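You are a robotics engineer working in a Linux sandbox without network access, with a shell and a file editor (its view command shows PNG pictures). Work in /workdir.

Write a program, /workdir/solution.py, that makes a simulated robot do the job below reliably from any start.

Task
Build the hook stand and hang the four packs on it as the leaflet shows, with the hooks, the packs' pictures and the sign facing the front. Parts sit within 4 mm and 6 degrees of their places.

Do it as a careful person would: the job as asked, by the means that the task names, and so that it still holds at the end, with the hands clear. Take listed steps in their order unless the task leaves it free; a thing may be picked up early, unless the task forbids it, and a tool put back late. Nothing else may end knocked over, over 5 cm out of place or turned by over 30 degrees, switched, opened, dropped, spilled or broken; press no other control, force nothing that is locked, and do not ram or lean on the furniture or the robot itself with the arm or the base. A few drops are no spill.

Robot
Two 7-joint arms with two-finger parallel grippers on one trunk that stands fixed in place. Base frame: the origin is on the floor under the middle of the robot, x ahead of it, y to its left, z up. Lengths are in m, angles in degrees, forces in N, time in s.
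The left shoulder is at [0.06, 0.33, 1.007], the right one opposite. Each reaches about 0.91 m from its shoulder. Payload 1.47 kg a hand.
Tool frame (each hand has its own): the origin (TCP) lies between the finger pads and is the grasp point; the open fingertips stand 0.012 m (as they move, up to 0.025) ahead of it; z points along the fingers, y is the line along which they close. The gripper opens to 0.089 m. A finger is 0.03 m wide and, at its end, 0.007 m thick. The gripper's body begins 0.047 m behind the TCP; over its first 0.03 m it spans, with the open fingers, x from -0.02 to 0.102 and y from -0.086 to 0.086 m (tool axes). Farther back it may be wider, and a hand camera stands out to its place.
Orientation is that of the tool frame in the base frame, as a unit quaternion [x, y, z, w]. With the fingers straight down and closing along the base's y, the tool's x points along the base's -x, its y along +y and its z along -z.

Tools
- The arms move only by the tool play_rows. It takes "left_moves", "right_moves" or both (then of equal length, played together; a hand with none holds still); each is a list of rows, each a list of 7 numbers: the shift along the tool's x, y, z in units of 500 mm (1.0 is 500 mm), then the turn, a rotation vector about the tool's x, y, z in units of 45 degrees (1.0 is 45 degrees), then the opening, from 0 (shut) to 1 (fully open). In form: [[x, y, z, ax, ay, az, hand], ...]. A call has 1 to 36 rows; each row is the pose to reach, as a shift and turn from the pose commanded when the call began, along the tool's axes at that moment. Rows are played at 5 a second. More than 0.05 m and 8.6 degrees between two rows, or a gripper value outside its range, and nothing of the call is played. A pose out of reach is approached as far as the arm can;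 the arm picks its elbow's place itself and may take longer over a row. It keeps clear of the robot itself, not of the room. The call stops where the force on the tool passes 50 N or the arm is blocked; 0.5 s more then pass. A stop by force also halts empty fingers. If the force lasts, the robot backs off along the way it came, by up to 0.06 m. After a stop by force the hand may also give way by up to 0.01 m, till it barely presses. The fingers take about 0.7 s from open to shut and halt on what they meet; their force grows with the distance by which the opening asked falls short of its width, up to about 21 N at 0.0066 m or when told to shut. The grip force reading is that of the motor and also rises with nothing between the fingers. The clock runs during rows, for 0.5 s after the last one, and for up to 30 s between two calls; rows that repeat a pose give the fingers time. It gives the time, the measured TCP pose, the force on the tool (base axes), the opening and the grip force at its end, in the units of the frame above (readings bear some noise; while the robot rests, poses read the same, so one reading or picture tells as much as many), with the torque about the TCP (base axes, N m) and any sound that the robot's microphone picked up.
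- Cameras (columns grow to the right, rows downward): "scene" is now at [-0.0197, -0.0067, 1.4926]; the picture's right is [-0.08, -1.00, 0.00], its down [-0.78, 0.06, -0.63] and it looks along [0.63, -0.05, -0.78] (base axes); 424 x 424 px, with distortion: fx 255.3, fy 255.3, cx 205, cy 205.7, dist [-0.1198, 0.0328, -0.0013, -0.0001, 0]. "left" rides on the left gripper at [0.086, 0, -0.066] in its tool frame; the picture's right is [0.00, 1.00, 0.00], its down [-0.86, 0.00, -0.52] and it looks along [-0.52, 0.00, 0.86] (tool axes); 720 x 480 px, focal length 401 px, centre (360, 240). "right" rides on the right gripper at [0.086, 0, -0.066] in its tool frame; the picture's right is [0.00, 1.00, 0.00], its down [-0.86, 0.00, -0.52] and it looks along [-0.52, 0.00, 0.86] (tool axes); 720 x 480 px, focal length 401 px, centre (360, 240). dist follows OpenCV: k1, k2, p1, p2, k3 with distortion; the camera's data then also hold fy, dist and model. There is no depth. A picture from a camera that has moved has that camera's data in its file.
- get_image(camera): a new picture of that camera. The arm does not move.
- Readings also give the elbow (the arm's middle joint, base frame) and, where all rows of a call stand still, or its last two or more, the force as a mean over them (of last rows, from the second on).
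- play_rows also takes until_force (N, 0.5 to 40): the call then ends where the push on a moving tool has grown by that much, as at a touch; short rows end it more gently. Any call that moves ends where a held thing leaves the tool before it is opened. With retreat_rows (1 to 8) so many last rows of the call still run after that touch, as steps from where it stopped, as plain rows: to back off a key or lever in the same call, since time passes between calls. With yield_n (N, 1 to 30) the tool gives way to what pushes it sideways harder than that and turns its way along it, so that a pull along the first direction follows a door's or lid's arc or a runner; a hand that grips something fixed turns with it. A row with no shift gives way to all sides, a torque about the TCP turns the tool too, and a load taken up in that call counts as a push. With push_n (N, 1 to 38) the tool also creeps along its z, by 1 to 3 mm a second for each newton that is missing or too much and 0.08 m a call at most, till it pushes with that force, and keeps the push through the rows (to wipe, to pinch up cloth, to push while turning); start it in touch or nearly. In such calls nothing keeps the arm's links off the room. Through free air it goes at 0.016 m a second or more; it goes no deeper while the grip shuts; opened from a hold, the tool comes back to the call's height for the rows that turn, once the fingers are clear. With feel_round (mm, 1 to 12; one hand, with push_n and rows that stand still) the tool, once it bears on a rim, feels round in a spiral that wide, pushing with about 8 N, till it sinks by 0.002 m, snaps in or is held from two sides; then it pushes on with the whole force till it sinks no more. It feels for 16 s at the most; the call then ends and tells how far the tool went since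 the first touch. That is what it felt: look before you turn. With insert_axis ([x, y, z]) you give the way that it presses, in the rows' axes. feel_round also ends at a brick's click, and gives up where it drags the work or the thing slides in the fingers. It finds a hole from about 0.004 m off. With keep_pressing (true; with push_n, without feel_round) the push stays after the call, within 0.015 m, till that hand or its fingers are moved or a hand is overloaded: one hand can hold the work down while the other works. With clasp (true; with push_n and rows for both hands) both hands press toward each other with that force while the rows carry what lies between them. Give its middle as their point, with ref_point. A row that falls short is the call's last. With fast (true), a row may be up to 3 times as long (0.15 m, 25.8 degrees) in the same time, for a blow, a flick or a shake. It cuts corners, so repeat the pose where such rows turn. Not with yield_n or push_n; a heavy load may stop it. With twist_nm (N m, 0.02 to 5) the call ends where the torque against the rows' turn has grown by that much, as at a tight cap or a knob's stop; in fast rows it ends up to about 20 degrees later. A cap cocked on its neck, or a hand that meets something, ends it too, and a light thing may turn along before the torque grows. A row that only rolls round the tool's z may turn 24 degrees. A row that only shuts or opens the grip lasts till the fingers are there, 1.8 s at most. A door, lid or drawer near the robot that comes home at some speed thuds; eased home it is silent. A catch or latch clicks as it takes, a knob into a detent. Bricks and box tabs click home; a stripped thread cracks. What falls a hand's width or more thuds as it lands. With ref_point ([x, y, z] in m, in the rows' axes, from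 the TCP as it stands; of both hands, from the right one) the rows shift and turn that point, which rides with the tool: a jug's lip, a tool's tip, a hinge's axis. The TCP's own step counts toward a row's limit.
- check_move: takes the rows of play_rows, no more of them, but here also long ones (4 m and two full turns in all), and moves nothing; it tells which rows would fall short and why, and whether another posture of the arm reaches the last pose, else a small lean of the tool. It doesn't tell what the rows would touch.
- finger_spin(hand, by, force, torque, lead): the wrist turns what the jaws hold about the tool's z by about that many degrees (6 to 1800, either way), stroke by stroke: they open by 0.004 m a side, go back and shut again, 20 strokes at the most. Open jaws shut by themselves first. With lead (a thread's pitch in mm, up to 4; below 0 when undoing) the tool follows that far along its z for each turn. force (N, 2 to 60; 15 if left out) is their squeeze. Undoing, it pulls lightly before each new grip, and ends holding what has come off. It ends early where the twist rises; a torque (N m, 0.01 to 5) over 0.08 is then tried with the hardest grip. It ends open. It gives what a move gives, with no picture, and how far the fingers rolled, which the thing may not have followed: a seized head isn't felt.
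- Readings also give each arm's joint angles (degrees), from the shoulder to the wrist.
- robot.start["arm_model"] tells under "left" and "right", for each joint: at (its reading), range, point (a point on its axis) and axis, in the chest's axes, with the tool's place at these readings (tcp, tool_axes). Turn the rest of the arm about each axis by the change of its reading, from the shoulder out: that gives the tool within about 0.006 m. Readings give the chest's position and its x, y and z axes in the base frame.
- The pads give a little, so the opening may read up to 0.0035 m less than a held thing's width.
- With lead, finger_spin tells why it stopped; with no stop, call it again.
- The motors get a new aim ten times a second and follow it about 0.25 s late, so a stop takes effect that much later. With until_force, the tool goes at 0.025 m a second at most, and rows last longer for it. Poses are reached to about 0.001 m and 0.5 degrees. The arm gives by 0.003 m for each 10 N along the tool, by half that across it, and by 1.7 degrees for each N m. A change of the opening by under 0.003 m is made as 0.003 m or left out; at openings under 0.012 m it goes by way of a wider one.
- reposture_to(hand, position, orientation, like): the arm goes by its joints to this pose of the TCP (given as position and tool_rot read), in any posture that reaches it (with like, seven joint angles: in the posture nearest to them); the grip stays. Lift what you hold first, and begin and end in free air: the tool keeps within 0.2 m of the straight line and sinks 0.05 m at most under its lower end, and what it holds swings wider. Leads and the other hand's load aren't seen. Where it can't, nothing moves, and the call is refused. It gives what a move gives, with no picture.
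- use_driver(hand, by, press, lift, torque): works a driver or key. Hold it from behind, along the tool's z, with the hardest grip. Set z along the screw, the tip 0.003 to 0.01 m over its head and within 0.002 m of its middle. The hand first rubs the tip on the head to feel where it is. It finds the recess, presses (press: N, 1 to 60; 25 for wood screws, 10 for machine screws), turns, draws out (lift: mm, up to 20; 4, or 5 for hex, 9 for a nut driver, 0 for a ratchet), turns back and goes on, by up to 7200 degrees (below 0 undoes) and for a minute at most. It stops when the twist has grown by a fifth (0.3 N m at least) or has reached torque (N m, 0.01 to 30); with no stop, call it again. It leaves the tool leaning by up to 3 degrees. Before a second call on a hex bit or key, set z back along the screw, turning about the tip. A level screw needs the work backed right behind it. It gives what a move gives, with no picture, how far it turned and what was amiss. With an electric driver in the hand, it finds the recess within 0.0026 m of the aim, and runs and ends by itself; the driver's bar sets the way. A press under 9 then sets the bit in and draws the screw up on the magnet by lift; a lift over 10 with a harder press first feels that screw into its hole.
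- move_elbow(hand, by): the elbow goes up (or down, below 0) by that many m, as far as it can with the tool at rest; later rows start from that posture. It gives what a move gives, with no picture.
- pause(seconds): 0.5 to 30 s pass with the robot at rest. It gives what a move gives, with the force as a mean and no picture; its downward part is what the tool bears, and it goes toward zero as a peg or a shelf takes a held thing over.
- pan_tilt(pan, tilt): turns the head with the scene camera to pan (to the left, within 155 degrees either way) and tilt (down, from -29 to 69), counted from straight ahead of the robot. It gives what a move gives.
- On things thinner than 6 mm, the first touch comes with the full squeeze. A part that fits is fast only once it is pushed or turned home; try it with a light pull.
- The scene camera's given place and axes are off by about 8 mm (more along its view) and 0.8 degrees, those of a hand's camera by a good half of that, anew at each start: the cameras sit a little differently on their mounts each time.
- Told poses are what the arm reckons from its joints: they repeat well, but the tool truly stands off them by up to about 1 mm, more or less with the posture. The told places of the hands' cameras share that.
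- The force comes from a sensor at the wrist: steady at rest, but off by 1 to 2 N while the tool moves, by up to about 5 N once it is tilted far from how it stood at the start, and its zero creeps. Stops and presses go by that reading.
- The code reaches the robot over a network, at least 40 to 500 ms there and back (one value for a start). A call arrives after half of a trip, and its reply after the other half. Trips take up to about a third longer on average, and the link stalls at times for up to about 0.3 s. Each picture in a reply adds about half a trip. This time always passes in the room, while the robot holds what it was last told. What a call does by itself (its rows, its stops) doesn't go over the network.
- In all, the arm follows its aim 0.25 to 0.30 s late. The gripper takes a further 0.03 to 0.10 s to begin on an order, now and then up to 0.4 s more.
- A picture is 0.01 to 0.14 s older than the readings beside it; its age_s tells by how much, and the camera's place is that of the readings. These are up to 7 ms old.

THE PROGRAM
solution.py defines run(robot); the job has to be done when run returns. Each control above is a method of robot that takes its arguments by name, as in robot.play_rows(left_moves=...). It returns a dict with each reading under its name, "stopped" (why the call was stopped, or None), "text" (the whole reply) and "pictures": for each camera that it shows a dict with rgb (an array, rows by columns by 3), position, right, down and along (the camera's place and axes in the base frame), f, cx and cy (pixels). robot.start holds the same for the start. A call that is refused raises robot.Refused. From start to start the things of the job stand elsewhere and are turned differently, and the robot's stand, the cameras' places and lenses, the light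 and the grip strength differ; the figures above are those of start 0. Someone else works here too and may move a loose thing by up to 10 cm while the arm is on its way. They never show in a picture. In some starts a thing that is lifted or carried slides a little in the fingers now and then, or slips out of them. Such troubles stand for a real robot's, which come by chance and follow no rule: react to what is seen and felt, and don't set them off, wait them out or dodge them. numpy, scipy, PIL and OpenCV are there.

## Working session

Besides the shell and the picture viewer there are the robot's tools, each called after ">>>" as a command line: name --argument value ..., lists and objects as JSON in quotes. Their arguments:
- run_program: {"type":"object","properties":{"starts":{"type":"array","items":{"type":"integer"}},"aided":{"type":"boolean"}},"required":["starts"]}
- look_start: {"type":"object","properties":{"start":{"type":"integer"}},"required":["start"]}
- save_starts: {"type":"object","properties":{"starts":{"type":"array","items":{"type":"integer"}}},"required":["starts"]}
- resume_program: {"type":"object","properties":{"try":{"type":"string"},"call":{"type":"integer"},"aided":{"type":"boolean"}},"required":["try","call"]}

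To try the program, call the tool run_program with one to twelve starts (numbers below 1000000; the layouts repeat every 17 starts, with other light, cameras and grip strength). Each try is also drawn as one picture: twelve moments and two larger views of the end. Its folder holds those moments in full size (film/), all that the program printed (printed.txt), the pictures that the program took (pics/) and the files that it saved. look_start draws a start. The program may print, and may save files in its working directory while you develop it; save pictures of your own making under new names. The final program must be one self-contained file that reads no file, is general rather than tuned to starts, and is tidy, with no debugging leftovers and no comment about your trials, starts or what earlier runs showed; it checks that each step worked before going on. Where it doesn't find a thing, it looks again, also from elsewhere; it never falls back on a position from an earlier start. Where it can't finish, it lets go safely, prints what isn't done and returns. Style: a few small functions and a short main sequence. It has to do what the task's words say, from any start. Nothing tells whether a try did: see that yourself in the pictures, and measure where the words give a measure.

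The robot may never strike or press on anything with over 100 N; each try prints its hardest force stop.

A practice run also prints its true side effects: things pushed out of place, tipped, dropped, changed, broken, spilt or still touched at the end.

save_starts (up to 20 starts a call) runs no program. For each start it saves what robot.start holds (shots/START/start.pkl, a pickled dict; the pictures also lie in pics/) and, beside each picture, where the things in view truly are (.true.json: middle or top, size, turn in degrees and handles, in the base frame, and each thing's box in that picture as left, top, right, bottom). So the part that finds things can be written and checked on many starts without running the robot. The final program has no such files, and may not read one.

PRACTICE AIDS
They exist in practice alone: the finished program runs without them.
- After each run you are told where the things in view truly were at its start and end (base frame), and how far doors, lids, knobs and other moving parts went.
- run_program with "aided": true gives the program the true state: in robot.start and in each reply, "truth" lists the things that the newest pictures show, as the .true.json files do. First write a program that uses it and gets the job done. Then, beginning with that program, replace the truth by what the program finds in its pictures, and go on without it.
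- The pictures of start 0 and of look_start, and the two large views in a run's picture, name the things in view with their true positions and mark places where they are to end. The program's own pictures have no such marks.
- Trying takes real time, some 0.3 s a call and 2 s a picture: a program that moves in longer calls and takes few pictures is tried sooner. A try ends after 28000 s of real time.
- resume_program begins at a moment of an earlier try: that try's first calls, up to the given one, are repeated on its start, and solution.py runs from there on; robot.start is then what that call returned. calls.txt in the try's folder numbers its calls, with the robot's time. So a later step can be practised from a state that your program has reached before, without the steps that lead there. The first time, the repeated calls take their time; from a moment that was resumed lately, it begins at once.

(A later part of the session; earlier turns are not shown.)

```bash
cd /workdir; cat src/5_survey.py
```

```text
# ---------------------------------------------------------------- finding the things

SEEN, SURE = 0.45, 0.6
LOOKOUTS = (((0.40, 0.22, 1.12), 10, 0), ((0.50, 0.04, 1.05), 90, 0),
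            ((0.64, 0.12, 1.05), 180, -25), ((0.55, 0.25, 1.05), -90, 0))


def look_round(bench, arm, aside=0.0):
    """Pictures from above all things, on the arm's side of the table."""
    views = []
    for (x, y, z), yaw, pitch in LOOKOUTS:
        bench.travel(arm, aimed((x, (y + aside) * arm.outward, z), yaw * arm.outward, pitch))
        views.append(arm.look(bench.parts))
    return views


def find_upright(part, views, together=True):
    """Searches the pictures for a thing that stands on the table, those with most of its colour first."""
    best = 0, None
    for view in sorted(views, key=lambda view: -view.colours[int(part.shape.spots[0, 6])].sum()):
        others = [other for other in views if together and other is not view]
        score = search(part, [*others, view], [shift(z=TABLE)], around((0.62, 0), (0.35, 0.75)))
        best = max(best, (score, part.pose), key=lambda found: found[0])
        if score > SURE:
            break
    part.pose = best[1]
    return best[0] > SEEN


def survey(bench):
    """Finds all things, and how each camera sits on its hand."""
    views, slack = [], {}
    for arm in bench.arms:
        views += look_round(bench, arm)
        arm.grey = np.median(views[-2].image[:300], axis=(0, 1))
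        own = {Part('pads', PADS, np.eye(4), arm): FIXED, arm: MOUNTED}
        fit(own, views[-4:], (35, 25, 12, 6, 3))
        slack.update(own)
    for part in (bench.base, bench.board, bench.sign, bench.bar, *bench.packs):
        if not find_upright(part, views, part is not bench.base):
            views += [view for arm in bench.arms for view in look_round(bench, arm, 0.2)]
            if not find_upright(part, views[-8:], False):
                raise Lost(f'the {part.name} is not to be seen')
        slack[part] = ON_TABLE
        if part is bench.base:
            fit(slack, views, FAR)
    fit(slack, views, (4, 3, 2.5))
    stock = [shift(x, 0.06, 0.012) for x in (0.045, -0.045)] \
        + [shift(x, -0.015, 0.05) @ turn('x', 2) for x in (0.072, 0.024, -0.024, -0.072)]
    for part, place in zip(bench.posts + bench.hooks, stock):
        part.pose, part.support = place, bench.board


def find_leaflet(bench, arm):
    for y in (-0.1, 0.1, -0.3):
        bench.travel(arm, aimed((0.52, y, 1.08), 5, 40))
        view = arm.look(bench.parts)
        if search(bench.leaflet, [view], [shift(z=TABLE) @ turn('z', -90)], around((0.95, y), (0.25, 0.4)), 12) > 0.5:
            return view
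        bench.leaflet.pose = None
    raise Lost('the leaflet is not to be seen')


def read_leaflet(bench):
    """The packs from left to right, as the leaflet's view from above shows them."""
    arm, leaflet = bench.arms[1], bench.leaflet
    first = find_leaflet(bench, arm)
    marks = MM * np.array([[on_leaflet(152.5 + 0.3 * seat + right, up) for right in range(-7, 8) for up in range(-92, -81)]
                           for seat in SEATS])
    for distance in (0.3, 0.38):
        bench.travel(arm, aimed(apply(leaflet.pose, marks.mean((0, 1))), 5, 35) @ shift(*-apply(arm.mount, np.array([0, 0, distance]))))
        view = arm.look(bench.parts)
        fit({leaflet: ON_TABLE}, [first, view], (12, 8, 5, 3))
        rows, columns, _ = view.lookup(apply(view.carrier(leaflet) @ leaflet.pose, marks))
        shares = np.array([view.colours[int(pack.shape.spots[0, 6]), rows, columns].mean(1) for pack in bench.packs])
        order = max(permutations(range(4)), key=lambda order: shares[order, range(4)].sum())
        if (shares[order, range(4)] > 0.05).sum() >= 3:
            return [bench.packs[k] for k in order]
    raise Trouble('the leaflet cannot be read')


def refit(part, views):
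    """Brings the pose of a part at rest up to date; tells whether the pictures show it there.

    A larger correction has to be borne out by a good share of its edges.
    """
    before = part.pose
    tight, loose = (SEATED, SEATED) if part.support else (UNMOVED, ON_TABLE)
    trials = (tight, NEAR, 0, SURE), (loose, NEAR, 0.12, SURE), (loose, FAR, 0.12, SURE), (tight, NEAR, 0, SEEN)
    for slack, radii, share, enough in trials if views else ():
        fit({part: slack}, views, radii)
        if agreement(part, views, share) > enough:
            return True
        part.pose = before
    return False


def slips(part, directions):
    """Poses of a held part after it has slid between the pads in one of the directions, or turned between them."""
    slides = [shift(*way * direction @ part.holder.tool[:3, :3] * (1, 0, 1))
              for way, direction in product(np.arange(0, 0.03, 0.002), directions)]
    turns = [nudge(np.radians([0, 0, 0, 0, angle, 0]), about) for angle in (2, -2, 4, -4, 7, -7, 10, -10, 14, -14)
             for about in (pivot(part), apply(part.pose, part.shape.middle))]
    return (slides + turns) @ part.pose


def track(part, views, directions):
    """Brings the pose of a held part up to date, taking a slip only on good evidence; tells whether it is seen."""
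    before = part.pose
    share = 0.8 * sum(len(view.model_edges(part, view.parts)[0]) for view in views) / len(part.shape.edges)
    best = best_fit(part, views, GRIPPED if views[0].arm is part.holder else SLID, [before]), part.pose
    while best[0] < 0.85 and (score := best_fit(part, views, SLID, slips(part, directions), share)) > best[0] + 0.1:
        best = score, part.pose
    part.pose = best[1] if best[0] > SEEN else before
    return best[0] > SEEN


def look_closely(bench, part, starts):
    """Whether two near pictures show the part at one of the poses, or lying about there."""
    views = list(islice(bench.look_about(bench.nearer(part.middle), part.middle, 0.15 + 0.6 * part.shape.size), 2))
    if not views:
        return False
    near, rests = part.middle, part.shape.rests
    found = [(best_fit(part, views, FALLEN if len(rests) > 1 else ON_TABLE, starts, 0.5), part.pose)]
    if found[0][0] < 0.8 and near[2] < TABLE + 0.12:
        found.append((search(part, views[::-1], rests, around(near, 0.03 + part.shape.size / 2)), part.pose))
    score, part.pose = max(found, key=itemgetter(0))
    for borne in bench.parts:
        if borne.support is part and score > SURE:
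            refit(borne, views)
    return score > SURE


def wide_views(bench, near):
    """Pictures of the table round a place, each thrice over, and then of all of it."""
    arm = bench.nearer(near)
    for view in islice(bench.look_about(arm, np.array([*near[:2], TABLE]), 0.42, 0.8), 2):
        yield from [view] * 3
    for arm, aside in product((arm, bench.other(arm)), (0, 0.2)):
        yield from look_round(bench, arm, aside)


def locate(bench, part):
    """Finds the part again: about where it was or just below, else nearby, else anywhere on the table."""
    def untried(places):
        return bench.on_table(places, 0) & (sum(around(place, 0.05)(places) for place in tried[-3:]) == 0)

    before, support, near, tried = part.world, part.support, part.middle, []
    height = apply(before, part.shape.skin)[:, 2].min() - TABLE
    starts = [shift(z=-fall) @ before for fall in np.arange(0, np.clip(height, MM, 0.08), 0.003)]
    if support:
        starts += between(before @ inv(part.freed) @ before, part.freed, 0.003)
    bench.nearer(near).grip(OPEN)
    part.settle(before)
    if look_closely(bench, part, starts):
        return
    for view in wide_views(bench, near):
        if search(part, [view], part.shape.rests, untried) > 0.35:
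            tried.append(apply(part.pose, part.shape.spots[0, :3]))
            if look_closely(bench, part, [part.pose]):
                return
    part.settle(before, support)
    raise Lost(f'the {part.name} is not to be seen')
```

```bash
cd /workdir; cat src/6_skills.py
```

```text
# ---------------------------------------------------------------- taking and putting

class Seat:
    """Where a part goes. where() gives the pose in which to let go of it, from its supports as last seen.

    out: the way till it is free of them. raised: how much higher it travels along that way.
    press: how far to push it down beyond. engaged: how near it has to be before it is let go.
    sag: how it settles then. All in mm and degrees.
    """

    def __init__(self, where, out, supports=(), hover=25, raised=0, press=2, engaged=4, sag=0, cost=0):
        self.where, self.supports, self.sag, self.cost = where, supports, turn('x', sag), cost
        self.axis, self.raised, self.pressed = np.array(out) / norm(out), shift(z=raised * MM), shift(z=-press * MM)
        self.depth, self.hover, self.engaged = norm(out) * MM, (norm(out) + hover) * MM, engaged * MM

    def at(self, out):
        return self.raised @ self.where() @ shift(*self.axis * out)

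    def holds(self, part, within):
        return not part.holder and np.less(part.misfit(self.where() @ self.sag), (within, 2000 * within)).all()


def on_table(where, cost=0):
    return Seat(lambda: where, (0, 0, 15), press=1.5, cost=cost)


def has_hold(arm, grasp):
    return -0.002 < arm.width - grasp.width < 0.003


def reach_for(bench, arm, part, grasp):
    """Shuts the fingers on the part, after a look at whether it is still there."""
    arm.grip(grasp.width + SPARE)
    bench.travel(arm, part.world @ grasp.entry @ shift(z=-STAND_OFF))
    if not refit(part, [arm.look(bench.parts)]):
        raise Trouble(f'the {part.name} is not where it was')
    arm.slide(part.world @ grasp.entry @ shift(z=0.01 - STAND_OFF))
    if arm.slide(part.world @ grasp.entry, until_force=5):
        arm.grip(grasp.width - part.shape.squeeze)
    if not has_hold(arm, grasp):
        arm.grip(grasp.width + SPARE)
        arm.back_off()
        raise Trouble(f'the fingers did not get hold of the {part.name}')


def take(bench, arm, part, grasp):
    reach_for(bench, arm, part, grasp)
    lift, off = part.freed @ inv(part.world), inv(arm.tool) @ part.world @ grasp.entry
    part.pose = shift(off[0, 3], 0, off[2, 3]) @ turn('y', np.degrees(rotvec(off)[1])) @ inv(grasp.tool)
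    part.holder, part.grasp, part.support = arm, grasp, None
    arm.slide(lift @ arm.aim, until_force=10)
    check_hold(part)


def check_hold(part):
    if not has_hold(part.holder, part.grasp):
        raise Trouble(f'the {part.name} has slipped out of the fingers')


def confirm(bench, part, view):
    """Objects if the picture should show the part plainly and does not, unless closer looks have just found it."""
    if not bench.just_located and len(view.model_edges(part, bench.parts)[0]) > 80 and agreement(part, [view]) < SEEN:
        raise Trouble(f'the {part.name} is not where it was')


def side_view(bench, part, seat):
    """A picture of the held part and the stand by the other hand's camera, in a list; empty if there is none."""
    arm, closing = bench.other(part.holder), part.holder.tool[:3, 1]
    view = None if arm.is_at(arm.rest) else arm.look(bench.parts)
    for distance in (0.34, 0.42, 0.5):
        view = view or bench.inspect(arm, apply(seat.at(seat.depth), part.shape.middle), distance,
                                     lambda sight: abs(sight @ closing) > 0.5)
    if not view:
        return []
    fit({view: SWAYING, **{known: FIXED for known in bench.parts if bench.base in (known, known.support)}}, [view])
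    confirm(bench, bench.base, view)
    return [view]


def watch(bench, part, seat, pushed=False):
    """Sees where the seat is and how the part sits in the fingers, where a push may also have shifted it."""
    views = [part.holder.look(bench.parts)]
    check_hold(part)
    for support in seat.supports:
        if not refit(support, views) and support in (bench.base, bench.bar):
            confirm(bench, support, views[0])
    if part.shape.is_long and seat.supports:
        views = side_view(bench, part, seat) + views * (part.shape is POST) or views
    return track(part, views, [DOWN] + [seat.where()[:3, :3] @ seat.axis] * pushed)


def let_go(arm, part):
    part.settle(part.world)
    arm.grip(arm.width + 0.011)
    arm.back_off()


def insert(bench, part, seat, twin):
    """Lines the part up by sight and eases it home; where it catches, it is drawn back and tried a little aside."""
    def tool(where, aside=(0, 0)):
        return where @ shift(*aside) @ twin @ inv(part.pose)

    arm = part.holder
    for aside in 0.8 * MM * np.array([(0, 0), (0, 0), (0, 1), (0, -1), (1, 0), (-1, 0)]):
        for out in (0.004, 0.002):
            if not watch(bench, part, seat):
                raise Trouble(f'the {part.name} has slid too far in the fingers')
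            arm.slide(tool(seat.at(seat.depth + out), aside), until_force=8)
        home = tool(seat.at(0), aside)
        play({arm: between(arm.aim, home, 0.003) + between(home, tool(seat.pressed @ seat.where(), aside), 0.003)},
             until_force=5)
        watch(bench, part, seat, pushed=True)
        if part.misfit(seat.where())[0] < seat.engaged:
            return
        arm.slide(tool(seat.at(seat.depth + 0.01)), until_force=10)
    raise Trouble(f'the {part.name} does not go home')


def carry(bench, part, plan):
    """Takes the part, unless it is held already, puts it on the plan's seat and sees where it came to rest."""
    _, arm, grasp, seat, twin = plan
    if not part.holder:
        for post in (post for post in bench.posts if post in seat.supports):
            refit(post, list(islice(bench.look_about(arm, apply(post.world, np.array([0, 0, 0.19])), 0.17), 2)))
        take(bench, arm, part, grasp)
    bench.travel(arm, seat.at(seat.hover) @ twin @ inv(part.pose))
    if seat.supports:
        insert(bench, part, seat, twin)
    else:
        if not part.shape.is_long:
            watch(bench, part, seat)
        arm.slide(seat.pressed @ seat.where() @ twin @ inv(part.pose), step=0.003, until_force=4)
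        check_hold(part)
    let_go(arm, part)
    part.settle(seat.where() @ seat.sag @ twin, bench.base if seat.supports else None)
    if not refit(part, [arm.look(bench.parts)]):
        locate(bench, part)


def free_places(bench, part, rest, keep_out):
    """Poses in which the part can rest clear of all else on the table, and how clear."""
    points = np.vstack([bench.skins(part, bench.leaflet), *keep_out])[:, :2]
    taken = cKDTree(np.unique(np.round(points / 0.008), axis=0) * 0.008)
    middle = bench.leaflet.pose[:2, 3] - apply(rest, part.shape.middle)[:2]
    places = np.array([shift(*middle + spot) @ turn('z', yaw) @ rest for yaw in range(0, 360, 30)
                       for spot in product(np.arange(-0.58, -0.19, 0.025), np.arange(-0.64, 0.65, 0.04))])
    skin = part.shape.skin[::1 + len(part.shape.skin) // 100]
    skins = skin @ places[:, :3, :3].transpose(0, 2, 1) + places[:, None, :3, 3]
    clear = taken.query(skins[..., :2])[0].min(1) * bench.on_table(skins).all(1)
    return places[clear > 0.04], clear[clear > 0.04]


def onward_costs(bench, part, seat, grasps):
    """By rest, arm and grasp: the cost of getting the part to its seat, setting it down on the way where need be."""
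    points, way = bench.skins(part), np.array([seat.at(seat.hover), seat.at(0)])
    held = np.array([[min((arm.strain(way[1] @ twin @ grasp.tool) for twin in part.shape.twins
                           if can_work(arm, way @ twin @ grasp.tool, grasp.width - 0.004, points)), default=np.inf)
                      for grasp in grasps] for arm in bench.arms])
    usable = np.array([[grasp.cost + lean(rest @ grasp.tool) if hand_fits([rest @ grasp.tool], grasp.width) else np.inf
                        for grasp in grasps] for rest in part.shape.rests])
    for _ in part.shape.rests:
        lying = (usable + held.min(0)).min(1, keepdims=True)
        held = np.minimum(held, 1 + (usable + lying).min(0))
    return usable[:, None] + held


def relay(bench, part, seat, keep_out=()):
    """A plan to set the part down on the table, so turned that it is easiest to take on to its seat."""
    grasps = [grasp for grasp in part.shape.grasps if np.allclose(grasp.tool, grasp.entry)]
    best = np.inf, None
    for rest, onward in sorted(zip(part.shape.rests, onward_costs(bench, part, seat, grasps)), key=lambda pair: pair[1].min()):
        places, clear = free_places(bench, part, rest, keep_out)
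        if 2 * onward.min() < best[0] and len(places):
            handiest = np.argwhere(onward < onward.min() + 1.5)
            costs = np.min([onward[a, g] + bench.arms[a].strain(places @ grasps[g].tool) for a, g in handiest], 0)
            costs += onward.min() + norm(places[:, :3, 3] - part.middle, axis=1) + 8 * np.maximum(0.09 - clear, 0)
            plan = bench.plan(part, [on_table(places[k], costs[k] - costs.min()) for k in np.argsort(costs)[:500]])
            if plan and plan.cost + costs.min() < best[0]:
                best = plan.cost + costs.min(), plan
    if not best[1]:
        raise Trouble(f'no grasp takes the {part.name} toward its place')
    return best[1]


def recover(bench, part):
    """Takes stock after a trouble: the part may have been dropped, and it or the base may have been moved."""
    arm = part.holder
    if arm and not has_hold(arm, part.grasp):
        part.settle(part.world)
        arm.back_off()
    elif arm:
        bench.park(bench.other(arm))
        bench.park(arm)
    for thing in dict.fromkeys((part.support or bench.base, part)):
        if not thing.holder:
            locate(bench, thing)


def persist(bench, part, attempt):
    """Repeats attempt(count) till it tells of success."""
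    troubled = False
    for count in range(12):
        try:
            if troubled:
                recover(bench, part)
            bench.just_located = troubled
            if attempt(count):
                return
            troubled = False
        except Trouble as trouble:
            print(f'Trying again: {trouble}.')
            troubled = True
    raise Trouble(f'the {part.name} could not be put in its place')


def place(bench, part, seat):
    """Gets the part to its seat; the more often it is seen there, the more of a misfit is put down to the cameras."""
    limits = chain((3, 3.5, 4, 5), repeat(6))

    def attempt(count):
        if not part.holder and part.misfit(seat.at(0))[0] < 0.035:
            part.settle(part.world, bench.base)
            if seat.holds(part, next(limits) * MM):
                return True
        direct = not (part.holder and count % 3 == 2) and bench.plan(part, [seat])
        carry(bench, part, direct or relay(bench, part, seat))
        return False

    persist(bench, part, attempt)
```

```bash
cd /workdir; cat src/7_stand.py; cat dev/wrap.py; cat dev/res.sh dev/tl.sh dev/tr.sh
```

```text
# ---------------------------------------------------------------- bringing the base within reach

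def heading(direction):
    return turn('z', np.degrees(np.arctan2(direction[1], direction[0])))


def towed(start, x, goal):
    """The base's poses while its socket at x is drawn straight to the goal and its other end trails."""
    socket, tail = np.array([x, 0.03, 0]), np.array([-x, 0, 0])
    way = [start]
    for point in np.linspace(apply(start, socket), (*goal[:2], TABLE), 9)[1:]:
        way.append(shift(*point) @ heading(point - apply(way[-1], tail)) @ heading(socket - tail).T @ shift(*-socket))
    return way


def outer_reaches(bench):
    """For the stand's outer posts, hooks and packs: each arm's cost of fetching it, and the choice of tool poses."""
    reaches = []
    for part, x, y, z, handover in ((bench.posts[0], 135, 30, 60, 3), (bench.hooks[0], 99, 30, 220, 3),
                                    (bench.packs[0], 99, -55, 90, 0.7)):
        fetches = [(arm, handover * (arm is not bench.nearer(part.middle))) for arm in bench.arms]
        tools = [grasp.tool for grasp in part.shape.grasps
                 if not grasp.cost and not (part.shape.hangs and grasp.tool[1, 2] < -0.1)]
        reaches += [(fetches, shift(side * x * MM, y * MM, z * MM) @ tools) for side in (1, -1)]
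    return reaches


def remoteness(reaches, where):
    """How hard it is to build on the base there, or a little farther off."""
    return sum(min(cost + arm.strain(shift(x=0.02) @ where @ tools).min() for arm, cost in fetches) ** 2
               for fetches, tools in reaches)


def tow_grasp(bench, x, way, points):
    options = [(arm.strain(way[0] @ grasp.tool) + arm.strain(way[-1] @ grasp.tool), arm, grasp)
               for arm, grasp in product(bench.arms, BASE.grasps)
               if grasp.tool[0, 3] * x > 0 and grasp.tool[2, 2] < -0.6 and not grasp.cost]
    for _, arm, grasp in sorted(options, key=itemgetter(0))[:12]:
        if all(can_work(arm, way[::step] @ grasp.tool, grasp.width, points) for step in (2, -2)):
            return arm, grasp
    return None


def tow_plans(start):
    """Ways to walk the base to other places by one socket after the other; each leg is a socket's x and a way."""
    for back, aside, yaw, x in product(np.arange(0, 0.26, 0.03), np.arange(-0.12, 0.13, 0.04),
                                       (0, 20, -20, 40, -40), (0.135, -0.135)):
        goal = shift(-back, aside) @ start @ turn('z', yaw)
        first, second = apply(goal, np.array([(x, 0.03, 0), (-x, 0.03, 0)]))
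        halfway = (first + apply(start, np.array([x, 0.03, 0]))) / 2
        for targets in ([first], [first, second], [halfway, second, first]):
            legs = []
            for socket, target in zip((x, -x, x), targets):
                legs.append((socket, towed(legs[-1][1][-1] if legs else start, socket, target)))
            yield legs


def in_the_way(part, legs, margin):
    points = apply(part.pose, part.shape.skin[::5]) * (1, 1, 0) + (0, 0, TABLE)
    gaps = [box_distance(BASE.boxes[:1], apply(inv(where), points)).min() for _, way in legs for where in way[::2]]
    return min(gaps) < min(0.02, gaps[0] - 0.003) or gaps[-1] < margin


def plan_towing(bench):
    """The legs that bring the base within reach with least ado, and the things to be set aside for them."""
    reaches = outer_reaches(bench)
    best = remoteness(reaches, bench.base.pose) - 0.3, [], []
    plans = [(remoteness(reaches, legs[-1][1][-1]) + sum(0.15 + apart(way[0], way[-1])[0] for _, way in legs), legs)
             for legs in (tow_plans(bench.base.pose) if best[0] > 0.2 else ())]
    for cost, legs in sorted(plans, key=itemgetter(0)):
        if cost >= best[0]:
            break
        if bench.on_table(apply(legs[-1][1][-1], BASE.skin)).all() and not in_the_way(bench.board, legs, 0.03):
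            things = [part for part in (bench.sign, bench.bar, *bench.packs) if in_the_way(part, legs, 0.04)]
            points = bench.skins(bench.base, *things)
            if cost + 0.4 * len(things) < best[0] and all(tow_grasp(bench, *leg, points) for leg in legs):
                best = cost + 0.4 * len(things), legs, things
    return best[1:]


def tow(bench, x, goal):
    base = bench.base
    hold = tow_grasp(bench, x, towed(base.pose, x, goal), bench.skins(base))
    if not hold:
        raise Trouble('no hand gets at the socket')
    arm, grasp = hold
    reach_for(bench, arm, base, grasp)
    held = inv(base.pose) @ arm.aim
    way = towed(base.pose, x, goal) @ held
    play({arm: [tool for a, b in zip(way, way[1:]) for tool in between(a, b, 0.01)][:36]}, until_force=25)
    reached = arm.tool @ inv(held)
    base.pose = shift(*reached[:2, 3], TABLE) @ heading(reached[:3, 0])
    let_go(arm, base)
    locate(bench, base)


def set_aside(bench, part, legs):
    swept = [apply(where, BASE.skin) for _, way in legs for where in way[::2]]

    def attempt(_):
        if part.holder or in_the_way(part, legs, 0.03):
            carry(bench, part, relay(bench, part, on_table(legs[-1][1][-1] @ shift(0, 0.03, 0.2)), swept))
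        return not in_the_way(part, legs, 0.03)

    persist(bench, part, attempt)


def bring_base(bench):
    """Draws the base nearer if the arms could not build on it where it is."""
    def attempt(count):
        legs, things = plan_towing(bench)
        for part in things:
            set_aside(bench, part, legs)
        for x, way in legs:
            tow(bench, x, apply(way[-1], np.array([x, 0.03, 0])))
        return not legs or count > 2

    persist(bench, bench.base, attempt)


# ---------------------------------------------------------------- the job

def in_socket(bench, x):
    return Seat(lambda: bench.base.pose @ shift(x, 0.03, 0.008), (0, 0, 42), [bench.base], engaged=25)


def on_pins(bench, height):
    """The sleeves are drawn forward as they sink, so that they bear on the pins and the packs cannot tip the bar."""
    def where():
        a, b = sorted((apply(post.pose, np.array([0, 0, 0.2])) for post in bench.posts), key=itemgetter(0))
        return bench.base.pose @ shift(*(a + b)[:2] / 2, height * MM) @ heading(b - a) @ shift(y=-1.2 * MM)
    return Seat(where, (0, 1.2, 210 - height), bench.posts, hover=35)


def on_bar(bench, x):
    def where():
        bar = max(bench.bar.pose @ BAR.twins, key=lambda bar: bar[0, 0])
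        return bench.base.pose @ shift(*apply(bar, np.array([x, 0, 21]) * MM)) @ heading(bar[:3, 0])
    return Seat(where, (0, 0, 20), [bench.base, bench.bar], sag=2.7)


def on_hook(bench, hook):
    def where():
        x, _, z = apply(hook.pose, ROD.mean(0) * MM)
        return bench.base.pose @ shift(x, -0.007, z - 0.089)
    return Seat(where, (0, -33, 1.3), [bench.base, hook], raised=3.5, press=-1)


def build(bench, parts, seats):
    """One step of the leaflet: each part to its seat, the handiest first."""
    todo = dict(zip(parts, seats))
    while todo:
        plans = {part: bench.plan(part, [seat]) for part, seat in todo.items()}
        part = min(plans, key=lambda part: plans[part].cost if plans[part] else np.inf)
        place(bench, part, todo.pop(part))
        bench.todo.remove(part)


def set_down(bench, part):
    """Lowers a held part onto a free place, however it sits in the fingers, and lets go."""
    arm = part.holder
    rest = max(part.shape.rests, key=lambda rest: rest[2, :3] @ part.world[2, :3])
    places, clear = free_places(bench, part, rest, ())
    tools = shift(z=0.06) @ places @ inv(part.pose)
    bench.travel(arm, tools[np.argmin(arm.strain(tools) - 20 * np.minimum(clear, 0.12))])
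    arm.slide(shift(z=-0.08) @ arm.aim, step=0.003, until_force=4)
    let_go(arm, part)


def stand_clear(bench):
    """Sets down whatever is still held and takes the hands away."""
    steps = [partial(set_down, bench, part) for part in bench.parts if part.holder]
    for step in steps + [partial(bench.park, arm) for arm in bench.arms]:
        try:
            step()
        except Trouble as trouble:
            print(f'The hands may not be clear: {trouble}.')


def run(robot):
    bench = Bench(robot)
    try:
        survey(bench)
        packs = read_leaflet(bench)
        bring_base(bench)
        build(bench, bench.posts, [in_socket(bench, x) for x in (0.135, -0.135)])
        build(bench, [bench.bar], [on_pins(bench, 168)])
        build(bench, bench.hooks, [on_bar(bench, x) for x in SEATS])
        build(bench, packs, [on_hook(bench, hook) for hook in bench.hooks])
        build(bench, [bench.sign], [on_pins(bench, 190)])
    except (Trouble, Lost, robot.Refused) as trouble:
        print(f'Stopped: {trouble}. Not done: {", ".join(part.name for part in bench.todo)}.')
    stand_clear(bench)


# ======== dev logging
import pickle, time, traceback
np.set_printoptions(suppress=True, linewidth=200, precision=1)
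T0 = time.time(); LIMIT = [2100]; TRUTH = []; NCALL = [0]; B = []
_N = dict(base='stand base', board='parts board', cross='cross bar', sign='offer sign', red='hair tie pack', green='dental floss pack', yellow='plaster pack', purple='lip balm pack', leaflet='leaflet', post='stand post', hook='display hook')
def terr(p):
    c = [t for t in TRUTH if t['name'] == _N.get(p.name.split()[0])]
    if not c or p.pose is None: return ''
    t = min(c, key=lambda t: norm(p.middle - t['centre'])); W = p.world; n = 360 / len(p.shape.twins)
    return 'err %s yaw %.1f tilt %.1f/%s' % ((p.middle - t['centre']) * 1000, (np.degrees(np.arctan2(W[1, 0], W[0, 0])) - t['yaw'] + n / 2) % n - n / 2, np.degrees(np.arccos(min(W[2, 2], 1))), t['tilt'])
def six(T): return '%s%s' % (T[:3, 3] * 1000, np.degrees(rotvec(T)))
def overlay(v, parts, s=2):
    im = cv2.resize(np.uint8(v.image)[..., ::-1], None, fx=s, fy=s, interpolation=cv2.INTER_CUBIC)
    for p in parts:
        if p.pose is None: continue
        for u in v.pixels(v.model_edges(p, v.parts)[0]): cv2.circle(im, tuple(int(round(a)) for a in (u + .5) * s - .5), 1, (0, 255, 0), -1)
    return im[::-1, ::-1]
class Spy:
    def __init__(s, robot): s.r = robot; s.start = dict(robot.start); s.start['pictures'] = dict(s.start.get('pictures') or {}); [s.start['pictures'].update(robot.get_image(camera=c)['pictures']) for c in ('left', 'right') if c not in s.start['pictures']]; s.Refused = robot.Refused; s.pending = None
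    def flush(s):
        if s.pending:
            v, n = s.pending; s.pending = None
            cv2.imwrite(f'ov{n:03d}.jpg', overlay(v, v.parts))
    def __getattr__(s, name):
        def call(**kw):
            s.flush()
            if time.time() - T0 > LIMIT[0]: raise TimeoutError
            try: r = getattr(s.r, name)(**kw)
            except s.Refused as e: print('  REFUSED', name, e); raise
            NCALL[0] += 1
            if name == 'get_image': TRUTH[:] = r.get('truth', []); s.picture = r
            if name in ('play_rows', 'reposture_to'):
                side = kw.get('hand') or ('left' if 'left_moves' in kw else 'right')
                opt = {k: v for k, v in kw.items() if k in ('until_force', 'push_n', 'feel_round', 'yield_n')}
                if r['stopped'] or opt or r.get('sound') or r.get('sounds'):
                    print(f'  #{NCALL[0]} {name} {side} {opt} f', np.array(r[side + '_wrist_force']), 'w %.1f' % (r[side + '_grip_width'] * 1000), 'T', np.array(r[side + '_ft_torque']) * 100, (r['stopped'] or '')[:90], {k: v for k, v in r.items() if k not in s.start and k != 'truth' and 'allow' not in k and 'stopped' not in k} or '')
            return r
        return call
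_look = Arm.look
def look(self, parts):
    v = _look(self, parts); v.n = NCALL[0]; self.robot.pending = v, v.n
    pickle.dump(dict(side=self.side, picture=self.robot.picture['pictures'][self.side], truth=list(TRUTH), width=self.width, mount=self.mount, told_mount=self.told_mount, grey=getattr(self, 'grey', None),
                     parts=[(p.name, p.pose, p.holder and p.holder.side, p.support and p.support.name) for p in parts]), open(f'v{v.n:03d}.pkl', 'wb'))
    return v
Arm.look = look
_init = Bench.__init__
def init(self, robot): _init(self, robot); B.append(self)
Bench.__init__ = init
_reach = reach_for
def reach_for(bench, arm, part, g):
    T = part.world @ g.entry
    print(f'#{NCALL[0]} PLAN', part.name, arm.side, 'w %.0f' % (g.width * 1000), 'at', g.tool[:3, 3] * 1000, 'tilt %.0f' % np.degrees(np.arcsin(T[2, 0])), 'cam', g.tool[:3, 0], 'cost %.1f' % g.cost, 'cpu %.0f' % time.process_time())
    return _reach(bench, arm, part, g)
_refit = refit
def refit(p, views, *a, **k):
    o = p.world; ok = _refit(p, views, *a, **k)
    if not views: print('  NOVIEW', p.name); return ok
    print(f'  v{views[-1].n} fit', p.name + '*' * bool(p.holder), 'moved', six(inv(o) @ p.world), 'agree %.2f' % agreement(p, views), terr(p), '' if ok else 'UNSEEN')
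    return ok
_track = track
def track(p, views, d):
    o = p.world; ok = _track(p, views, d)
    print(f'  v{views[-1].n} track', p.name + '*' * (views[0].arm is not p.holder), 'moved', six(inv(o) @ p.world), 'agree %.2f' % agreement(p, views), terr(p), '' if ok else 'UNSEEN', six(views[0].mount) if views[0].arm is not p.holder else '')
    return ok
_side_view = side_view
def side_view(*a):
    r = _side_view(*a)
    if not r: print('  NOSIDE')
    return r
_locate = locate
def locate(b, p):
    o = p.world; print(f'#{NCALL[0]} LOCATE', p.name); _locate(b, p); print(f'  #{NCALL[0]} located, moved', six(inv(o) @ p.world), terr(p))
_best_fit = best_fit
def best_fit(p, views, slack, starts, share=0):
    r = _best_fit(p, views, slack, starts, share)
    if share and NCALL[0] > 32: print(f'  v{views[-1].n} best', p.name, len(views), '%.2f' % r, p.middle * 1000, terr(p), 'cpu %.0f' % time.process_time())
    return r
_plan_towing = plan_towing
def plan_towing(b):
    legs, things = _plan_towing(b)
    print('TOW %.2f' % remoteness(outer_reaches(b), b.base.pose), [(x, *np.rint(way[-1][:2, 3] * 1000).tolist(), round(np.degrees(np.arctan2(way[-1][1, 0], way[-1][0, 0])))) for x, way in legs], [p.name for p in things])
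    return legs, things
_misfit = Part.misfit
def misfit(self, where):
    r = _misfit(self, where)
    if r[0] < .035: print('  misfit', self.name, '%.1f %.1fdeg' % (r[0] * 1000, r[1]), (inv(where) @ self.world)[:3, 3] * 1000)
    return r
Part.misfit = misfit
def report(robot):
    robot.pan_tilt(pan=0, tilt=45); T = robot.get_image(camera='scene').get('truth')
    if not T: return
    get = lambda n: [t for t in T if t['name'] == n]
    b = get('stand base')[0]; posts = get('stand post'); Bp = shift(*b['centre'][:2], TABLE) @ turn('z', b['yaw'])
    if len(posts) == 2:
        d = np.subtract(posts[0]['centre'], posts[1]['centre']); d *= np.sign(d @ Bp[:3, 0])
        if abs(norm(d) - .27) < .005: Bp = shift(*b['centre'][:2], TABLE) @ heading(d)
    want = [('stand post', (x, 30, 109), 90) for x in (-135, 135)] + [('cross bar', (0, 30, 181), 180)] + [('display hook', (x, -.5, 180.5), 360) for x in SEATS] + [(_N[c], (x, -8, 136), 360) for c, x in zip(('red', 'green', 'yellow', 'purple'), SEATS)] + [('offer sign', (0, 30, 219), 360)]
    out = []; good = True
    for n, w, m in want:
        if not get(n): out.append(n + ' ?'); good = False; continue
        t = min(get(n), key=lambda t: norm(apply(inv(Bp), np.array(t['centre'])) * 1000 - w)); e = apply(inv(Bp), np.array(t['centre'])) * 1000 - w; y = (t['yaw'] - b['yaw'] + m / 2) % m - m / 2
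        good &= norm(e) < 4 and np.hypot(y, t['tilt']) < 6
        out.append('%s %.0f,%.0f,%.0f/%.0f/%d' % (n.split()[-1], *e + 0., y, t['tilt']))
    print('RESULT', 'OK' if good else 'BAD', ' '.join(out).replace('-0', '0'))
def restore(bench, run, n):
    import glob
    A = {a.side: a for a in bench.arms}; P = {p.name: p for p in bench.parts}
    for f in sorted(glob.glob(f'/workdir/runs/{run}*/v*.pkl')):
        if int(f[-7:-4]) > n: break
        D = pickle.load(open(f, 'rb')); a = A[D['side']]; a.mount, a.told_mount, a.grey = D['mount'], D['told_mount'], D['grey']
    for name, T, h, s in D['parts']:
        P[name].pose, P[name].holder, P[name].support = T, A.get(h), P.get(s)
    for a in bench.arms:
        a.opening = a.width
        for p in bench.load(a):
            p.grasp = min(p.shape.grasps, key=lambda g: norm(g.tool @ p.pose - np.eye(4))); a.opening = max(0, p.grasp.width - p.shape.squeeze)
    NCALL[0] = n + 1
_run = run
def run(robot):
    spy = Spy(robot); t = time.time()
    try: _run(spy)
    except Exception: print(traceback.format_exc())
    spy.flush(); report(robot)
    print('END calls', NCALL[0], 'real %.0f cpu %.0f' % (time.time() - t, time.process_time())); print(' ' * 3000)
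cd /workdir; for d in runs/$1*; do echo "== $d"; grep -h 'rying\|RESULT\|^END\|Trouble\|Error\|REFUSED\|not done\|Not done' $d/printed.txt | grep -v raise | cut -c1-250; done
# tail of log before traceback: tl.sh run n
cd /workdir; echo "== $1"; grep -v '^ *$' runs/$1/printed.txt | sed '/^Traceback/,$d' | tail -${2:-10} | sed 's/play_rows //; s/until_force/uf/; s/  */ /g' | cut -c1-${3:-170}
cd /workdir; for d in runs/$1*; do echo == $d NOSIDE $(grep -c NOSIDE $d/printed.txt) DOUBT $(grep -c DOUBT $d/printed.txt) of $(grep -c ' still ' $d/printed.txt); grep ' track \| still ' $d/printed.txt | sed 's/  */ /g' | python3 -c "
import sys,re
for l in sys.stdin:
    m=re.search(r'err \[(.*?)\] yaw (\S+) tilt (\S+)/(\S+)',l)
    if not m: print(l.strip()[:110]); continue
    e=list(map(float,m.group(1).split()))
    if 'DOUBT' not in l and (max(map(abs,e))>2.2 or abs(float(m.group(3))-float(m.group(4)))>1.8 or 'UNSEEN' in l): print(re.sub('moved.*agree','',l.strip())[:130])
"; done
```

```bash
cd /workdir; sh dev/res.sh 024; grep -n 'not where' -B12 -A22 runs/024_start22/printed.txt | sed 's/play_rows //; s/until_force/uf/; s/  */ /g' | cut -c1-170
```

```text
== runs/024_start22
Trying again: the base is not where it was.
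Stopped: the base is not to be seen. Not done: red pack, yellow pack, green pack, purple pack, sign.
RESULT BAD post 1,0,0/-1/0 post 1,0,0/0/0 bar 0,-1,0/0/0 hook -1,-1,0/0/2 hook -1,-1,1/0/0 hook -1,-1,0/0/3 hook -1,0,0/0/3 pack -281,-227,-88/-135/0 pack -225,-164,-88/169/0 pack -668,7,-88/-85/0 pack -369,-275,-88/170/0 sign -464,-140,-190/65/0
END calls 420 real 1062 cpu 166
== runs/024_start24
Trying again: the base is not where it was.
Trying again: the cross bar is not where it was.
Trying again: the left arm was stopped (left hand): the held thing left the tool; the commanded pose is now the measured one.
RESULT BAD post -1,0,0/0/1 post 0,0,0/0/1 bar -1,-1,0/0/1 hook 6,-2,1/0/14 hook -1,-2,-1/0/4 hook -1,-1,-1/0/4 hook -2,-2,-1/0/4 pack 6,0,1/0/4 pack 0,0,-2/0/1 pack -1,-1,-1/0/1 pack -1,1,-2/0/1 sign 0,-2,0/0/1
END calls 532 real 1149 cpu 199
== runs/024_start25
Trying again: the cross bar is not where it was.
  REFUSED reposture_to it found no way there; nothing moved
RESULT BAD post 0,-1,0/0/1 post 0,-1,0/0/1 bar 0,-1,0/0/3 hook -1,-1,-2/0/6 hook -1,-1,-2/0/6 hook -1,-2,-2/0/6 hook -1,-2,-2/0/6 pack -1,2,-2/0/1 pack 1,1,-2/0/2 pack 0,1,-2/0/1 pack 0,2,-2/0/1 sign 0,-2,0/0/3
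END calls 535 real 1252 cpu 279
== runs/024_start26
RESULT OK post -1,-1,0/0/1 post -1,-1,0/0/1 bar -1,-2,0/0/2 hook 0,-1,-1/0/4 hook -1,-2,-1/0/4 hook 0,-2,-1/0/4 hook -1,-2,-1/0/4 pack 0,-1,-2/0/1 pack -2,-1,-2/0/1 pack 1,0,-2/0/1 pack 0,1,-2/0/1 sign 0,-3,0/0/2
END calls 394 real 942 cpu 156
== runs/024_start29
  REFUSED reposture_to it found no way there; nothing moved
  REFUSED reposture_to it found no way there; nothing moved
  REFUSED reposture_to it found no way there; nothing moved
  REFUSED reposture_to it found no way there; nothing moved
  REFUSED reposture_to it found no way there; nothing moved
RESULT OK post -1,0,0/0/1 post 0,0,0/0/1 bar 0,-1,0/0/2 hook -2,-2,-1/0/4 hook -1,-1,-1/0/4 hook -2,-1,-1/0/4 hook -1,-1,-1/0/4 pack -2,-2,-2/0/1 pack -2,-1,-2/0/1 pack -1,0,-2/0/1 pack 0,0,-2/0/1 sign -1,-2,0/0/2
END calls 481 real 1053 cpu 190
== runs/024_start32
Trying again: no hand gets at the socket.
Trying again: no hand gets at the socket.
RESULT OK post 0,0,0/0/1 post 0,0,0/0/1 bar 0,-2,0/0/2 hook -1,-1,-1/0/4 hook -1,-1,-1/0/4 hook -1,-2,-1/0/4 hook -1,-1,-1/0/4 pack 0,-1,-2/0/1 pack 0,-1,-2/0/1 pack -1,-2,-2/0/1 pack -1,0,-2/0/1 sign 0,-2,0/0/2
END calls 509 real 1069 cpu 196
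176- v325 fit base moved [ 0. -0. 0.][-0. -0. 0.] agree 0.64 err [-0. 0.5 1. ] yaw -0.4 tilt 0.0/0 
177- v325 fit cross bar moved [0.3 0.6 0. ][-0. -0.1 -0.1] agree 0.67 err [ 0.1 -0. 1.2] yaw -0.4 tilt 0.2/0 
178- v325 track hook 1 moved [-0.1 -0. -0.1][ 0. 0. -0.] agree 0.96 err [-0.3 0.2 -0.3] yaw -0.5 tilt 0.1/2 
179- misfit hook 1 0.4 0.1deg [-0.3 0.2 0. ]
180- v329 fit hook 1 moved [-0. 0.3 -0.1][-0. 0.1 -0.2] agree 0.92 err [-0.9 0.5 0.2] yaw -0.6 tilt 2.6/2 
181- misfit hook 1 1.7 2.7deg [-0. 0.3 -0.1]
182- misfit hook 1 0.4 0.2deg [-0. 0.3 -0.1]
183-#329 PLAN yellow pack right w 40 at [ 0. 1.7 81.7] tilt -10 cam [-0. 1. -0.2] cost 0.0 cpu 131
184- v334 fit yellow pack moved [-0.1 1. -0. ][-0. 0. 0.] agree 0.94 err [0.3 0.2 1.1] yaw 0.4 tilt 0.0/0 
185- #336 right {'uf': 5} f [0.3 0.1 0.9] w 54.3 T [-2. 2. -1.] 
186- #338 right {'uf': 10} f [-0.1 0. 0.8] w 39.7 T [ 1. -3. -2.] 
187- v342 fit base moved [0. 0. 0.][-0. 0. 0.] agree 0.35 err [-0. 0.5 1. ] yaw -0.4 tilt 0.0/0 UNSEEN
188:Trying again: the base is not where it was.
189-#345 LOCATE base
190- v353 best base 2 0.51 [533.7 -89.4 765.6] err [-0.3 0.6 0.6] yaw -0.4 tilt 0.0/0 cpu 136
191- v349 best base 2 0.50 [533.6 -89.5 765.1] err [-0.4 0.5 0.1] yaw -0.4 tilt 0.0/0 cpu 138
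192- v356 best base 1 0.56 [533.8 -89.6 765.2] err [-0.2 0.4 0.2] yaw -0.3 tilt 0.0/0 cpu 140
193- v362 best base 2 0.50 [533.8 -89.2 765.3] err [-0.2 0.8 0.3] yaw -0.3 tilt 0.0/0 cpu 140
194- v359 best base 2 0.50 [533.8 -89.2 765.2] err [-0.2 0.8 0.2] yaw -0.3 tilt 0.0/0 cpu 142
195- v356 best base 1 0.21 [ 535.8 -146.5 764.9] err [ 1.8 -56.5 -0.1] yaw -0.9 tilt 0.0/0 cpu 143
196- v356 best base 1 0.21 [ 535.8 -146.5 764.9] err [ 1.8 -56.5 -0.1] yaw -0.9 tilt 0.0/0 cpu 144
197- v365 best base 1 0.17 [ 528.8 -145.4 765. ] err [ -5.2 -55.4 -0. ] yaw -0.4 tilt 0.0/0 cpu 145
198- v365 best base 1 0.17 [ 528.8 -145.4 765. ] err [ -5.2 -55.4 -0. ] yaw -0.4 tilt 0.0/0 cpu 147
199- v365 best base 1 0.17 [ 528.8 -145.4 765. ] err [ -5.2 -55.4 -0. ] yaw -0.4 tilt 0.0/0 cpu 148
200- v368 best base 1 0.29 [ 529.5 -137.6 765. ] err [ -4.5 -47.6 -0. ] yaw -0.4 tilt 0.0/0 cpu 150
201- v371 best base 1 0.04 [483.5 95.3 765. ] err [-50.5 185.3 -0. ] yaw 5.6 tilt 0.0/0 cpu 150
202- v374 best base 1 0.16 [ 536.8 -147.1 765. ] err [ 2.8 -57.1 0. ] yaw 0.4 tilt 0.0/0 cpu 151
203- v377 best base 1 0.17 [ 528.5 -139.5 765. ] err [ -5.5 -49.5 0. ] yaw -0.4 tilt 0.0/0 cpu 152
204- v380 best base 1 0.00 [ 528.5 -139.5 765. ] err [ -5.5 -49.5 0. ] yaw -0.4 tilt 0.0/0 cpu 153
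205- v383 best base 1 0.00 [ 528.5 -139.5 765. ] err [ -5.5 -49.5 0. ] yaw -0.4 tilt 0.0/0 cpu 153
206- v386 best base 1 0.00 [ 528.5 -139.5 765. ] err [ -5.5 -49.5 0. ] yaw -0.4 tilt 0.0/0 cpu 153
207- v389 best base 1 0.07 [569.3 -39.4 765. ] err [35.3 50.6 -0. ] yaw 137.7 tilt 0.0/0 cpu 153
208- v393 best base 1 0.26 [ 528.4 -145.3 765. ] err [ -5.6 -55.3 -0. ] yaw -0.3 tilt 0.0/0 cpu 157
209- v396 best base 1 0.23 [ 533.4 -143.3 765. ] err [ -0.6 -53.3 -0. ] yaw -2.6 tilt 0.0/0 cpu 158
210- v400 best base 1 0.07 [ 442.6 -186.2 765. ] err [-91.4 -96.2 -0. ] yaw 95.3 tilt 0.0/0 cpu 159
```

```bash
cd /workdir; cat dev/off.py; cat dev/ov.py; python3 dev/ov.py 024_start22 342 349 353 359
```

```text
import pickle,sys,time,re,glob
sys.path.insert(0,'/workdir')
import solution as S
from solution import *
class R: pass
def rundir(run): return f'/workdir/runs/{run[:-1]}' if run[-1]=='/' else sorted(glob.glob(f'/workdir/runs/{run}*'))[0]
def state(run,n):
    d=rundir(run); i=int(re.search(r'start(\d+)',d).group(1))
    r=R(); r.start=pickle.load(open(f'/workdir/shots/{i%17}/start.pkl','rb')); b=Bench(r)
    return b,view(b,run,n)
def view(b,run,n,poses=True):
    d=rundir(run)
    D=pickle.load(open(f'{d}/v{n:03d}.pkl','rb')); A={a.side:a for a in b.arms}; P={p.name:p for p in b.parts}
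    a=A[D['side']]; a.width,a.mount,a.told_mount,a.grey=D['width'],D['mount'],D['told_mount'],D['grey']
    if poses:
        for name,T,h,s in D['parts']: P[name].pose,P[name].holder,P[name].support=T,A.get(h),P.get(s)
    v=View(a,D['picture'],b.parts); a.tool=a.aim=v.tool; v.n=n; S.TRUTH[:]=D['truth']; q=a.solve(a.tool)
    if q is not None: a.joints=q
    return v
def hits(v,p,box,s=3):
    im=cv2.resize(np.uint8(v.image)[...,::-1],None,fx=s,fy=s,interpolation=cv2.INTER_CUBIC); P,Nn=v.model_edges(p,v.parts)
    ok=abs(v.edge_offsets(P,Nn,2.5))<np.maximum(1.3,.5*MM*v.focal/P[:,2]); U=v.pixels(P)
    for u,o in zip(U,ok): cv2.circle(im,tuple(int(round(a)) for a in (u+.5)*s-.5),2,(0,255,0) if o else (0,0,255),-1)
    c=(U.min(0)+U.max(0))/2*s
    return cv2.getRectSubPix(im,box,tuple(c))[::-1,::-1]
import cv2,sys,glob,numpy as np,os
# usage: run n[:cx,cy] ...   (crop centre in 720x480 upright coords -> 2x crop)
if os.path.exists('/workdir/tmp/a.png'): os.remove('/workdir/tmp/a.png')
d=glob.glob(f'/workdir/runs/{sys.argv[1]}*')[0]; T=[]
for a in sys.argv[2:]:
    n,*c=a.split(':'); im=cv2.imread(f'{d}/ov{int(n):03d}.jpg')
    if c: x,y=[int(v)*2 for v in c[0].split(',')]; im=cv2.copyMakeBorder(im,200,200,300,300,0)[y:y+400,x:x+600]
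    else: im=cv2.resize(im,(600,400),interpolation=cv2.INTER_AREA)
    im=im.copy(); cv2.putText(im,n,(5,390),0,.6,(0,0,255),2); T.append(im)
w=min(len(T),2 if len(T)<=4 else 3)
while len(T)%w: T.append(T[0]*0)
cv2.imwrite('/workdir/tmp/a.png',np.vstack([np.hstack(T[i:i+w]) for i in range(0,len(T),w)]))
```

View /workdir/tmp/a.png

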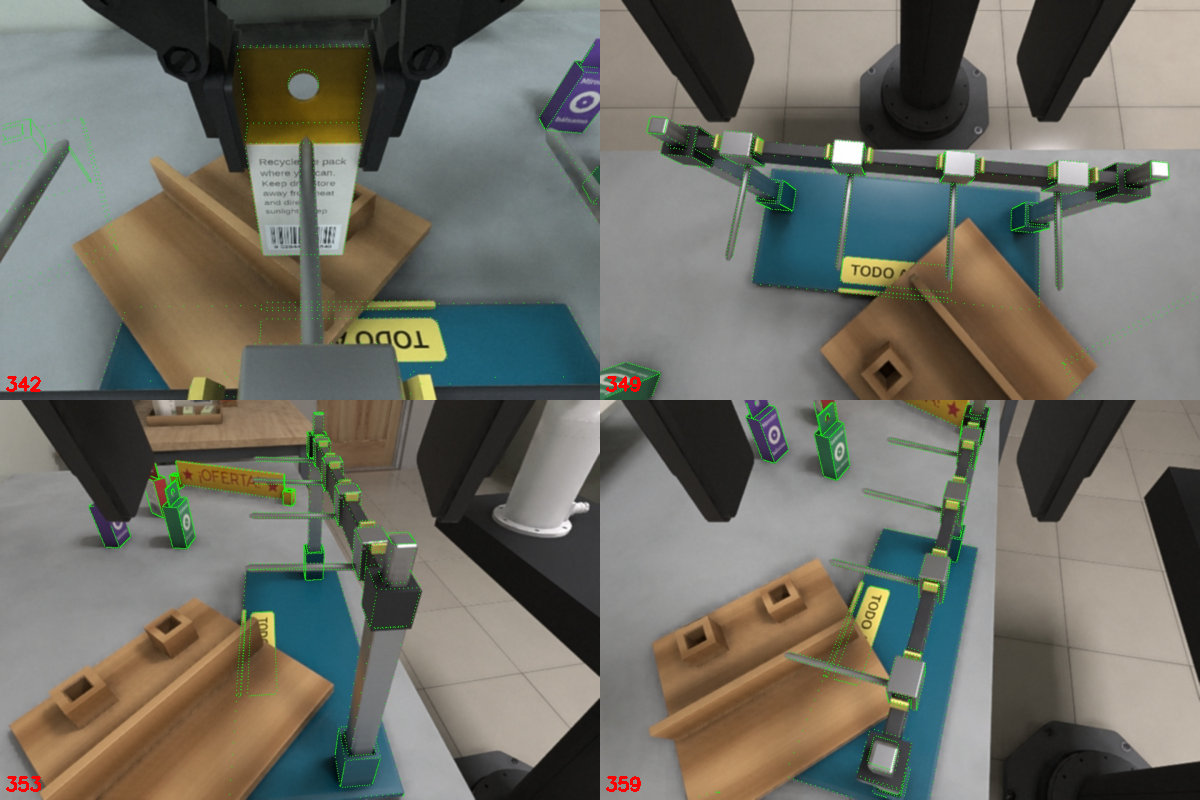

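```bash
cd /workdir; cat dev/hist.py; python3 dev/hist.py 024_start22 'parts board' | head -20; python3 dev/hist.py 024_start22 'stand base' | head -20; grep -n 'PLAN\|TOW\|LOCATE' runs/024_start22/printed.txt | cut -c1-150; ls runs/024_start22 | grep -v 'pkl\|ov'
```

```text
import sys,glob,pickle,numpy as np
d=glob.glob(f'/workdir/runs/{sys.argv[1]}*')[0]; last=None
for f in sorted(glob.glob(d+'/v*.pkl'),key=lambda f:int(f.split('/v')[-1][:-4])):
    D=pickle.load(open(f,'rb')); T=[(np.rint(np.array(t['centre'])*1000).astype(int).tolist(),t['yaw'],t['tilt']) for t in D['truth'] if sys.argv[2] in t['name']]
    if T and T!=last: print(f.split('/')[-1][:-4],T); last=T
v007 [([717, 213, 765], -66.0, 0)]
v318 [([659, -28, 775], -139.0, 5)]
v004 [([744, -132, 765], 99.0, 0)]
v082 [([646, -124, 765], 62.0, 0)]
v099 [([560, -103, 765], 97.0, 0)]
v116 [([534, -90, 765], 85.0, 0)]
1:TOW 206.92 [(-0.135, 647.0, -126.0, 61), (0.135, 559.0, -94.0, 98)] ['sign', 'cross bar']
2:#32 PLAN sign right w 4 at [-0.   0.  48.6] tilt 0 cam [-1.  0. -0.] cost 0.0 cpu 44
8:#48 PLAN cross bar right w 8 at [-0.   0.  29.8] tilt 0 cam [1. 0. 0.] cost 0.0 cpu 60
14:#66 PLAN base right w 25 at [-130.6   30.    52.1] tilt 20 cam [-0.9  0.   0.3] cost 0.0 cpu 62
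18:#78 LOCATE base
21:#85 PLAN base right w 25 at [132.8  30.   52.7] tilt 10 cam [1.  0.  0.2] cost 0.0 cpu 64
25:#95 LOCATE base
28:TOW 0.97 [(-0.135, 531.0, -85.0, 84)] []
29:#102 PLAN base right w 25 at [-135.    30.    52.9] tilt 0 cam [-0. -1. -0.] cost 0.0 cpu 69
33:#112 LOCATE base
37:TOW 0.38 [] []
38:#119 PLAN post 2 left w 10 at [ -0.   -3.4 191.9] tilt -30 cam [-0.  -0.9 -0.5] cost 0.0 cpu 75
57:#150 PLAN post 1 left w 10 at [ -0.   -3.4 191.9] tilt -30 cam [-0.  -0.9 -0.5] cost 0.0 cpu 83
79:#196 PLAN cross bar right w 8 at [-0.   0.  29.8] tilt -0 cam [1. 0. 0.] cost 0.0 cpu 91
102:#228 PLAN hook 4 left w 15 at [-0.  0. 14.] tilt 0 cam [-1.  0. -0.] cost 0.0 cpu 105
122:#252 PLAN hook 3 left w 15 at [-0.  0. 14.] tilt 0 cam [-1.  0. -0.] cost 0.0 cpu 113
143:#278 PLAN hook 2 left w 15 at [-0.  0. 14.] tilt 0 cam [-1.  0. -0.] cost 0.0 cpu 119
163:#303 PLAN hook 1 left w 15 at [ 3.1  0.  13.7] tilt 10 cam [-1.   0.   0.2] cost 0.8 cpu 124
183:#329 PLAN yellow pack right w 40 at [ 0.   1.7 81.7] tilt -10 cam [-0.   1.  -0.2] cost 0.0 cpu 131
189:#345 LOCATE base
calls.txt
film
film.png
pics
printed.txt
solution.py
```

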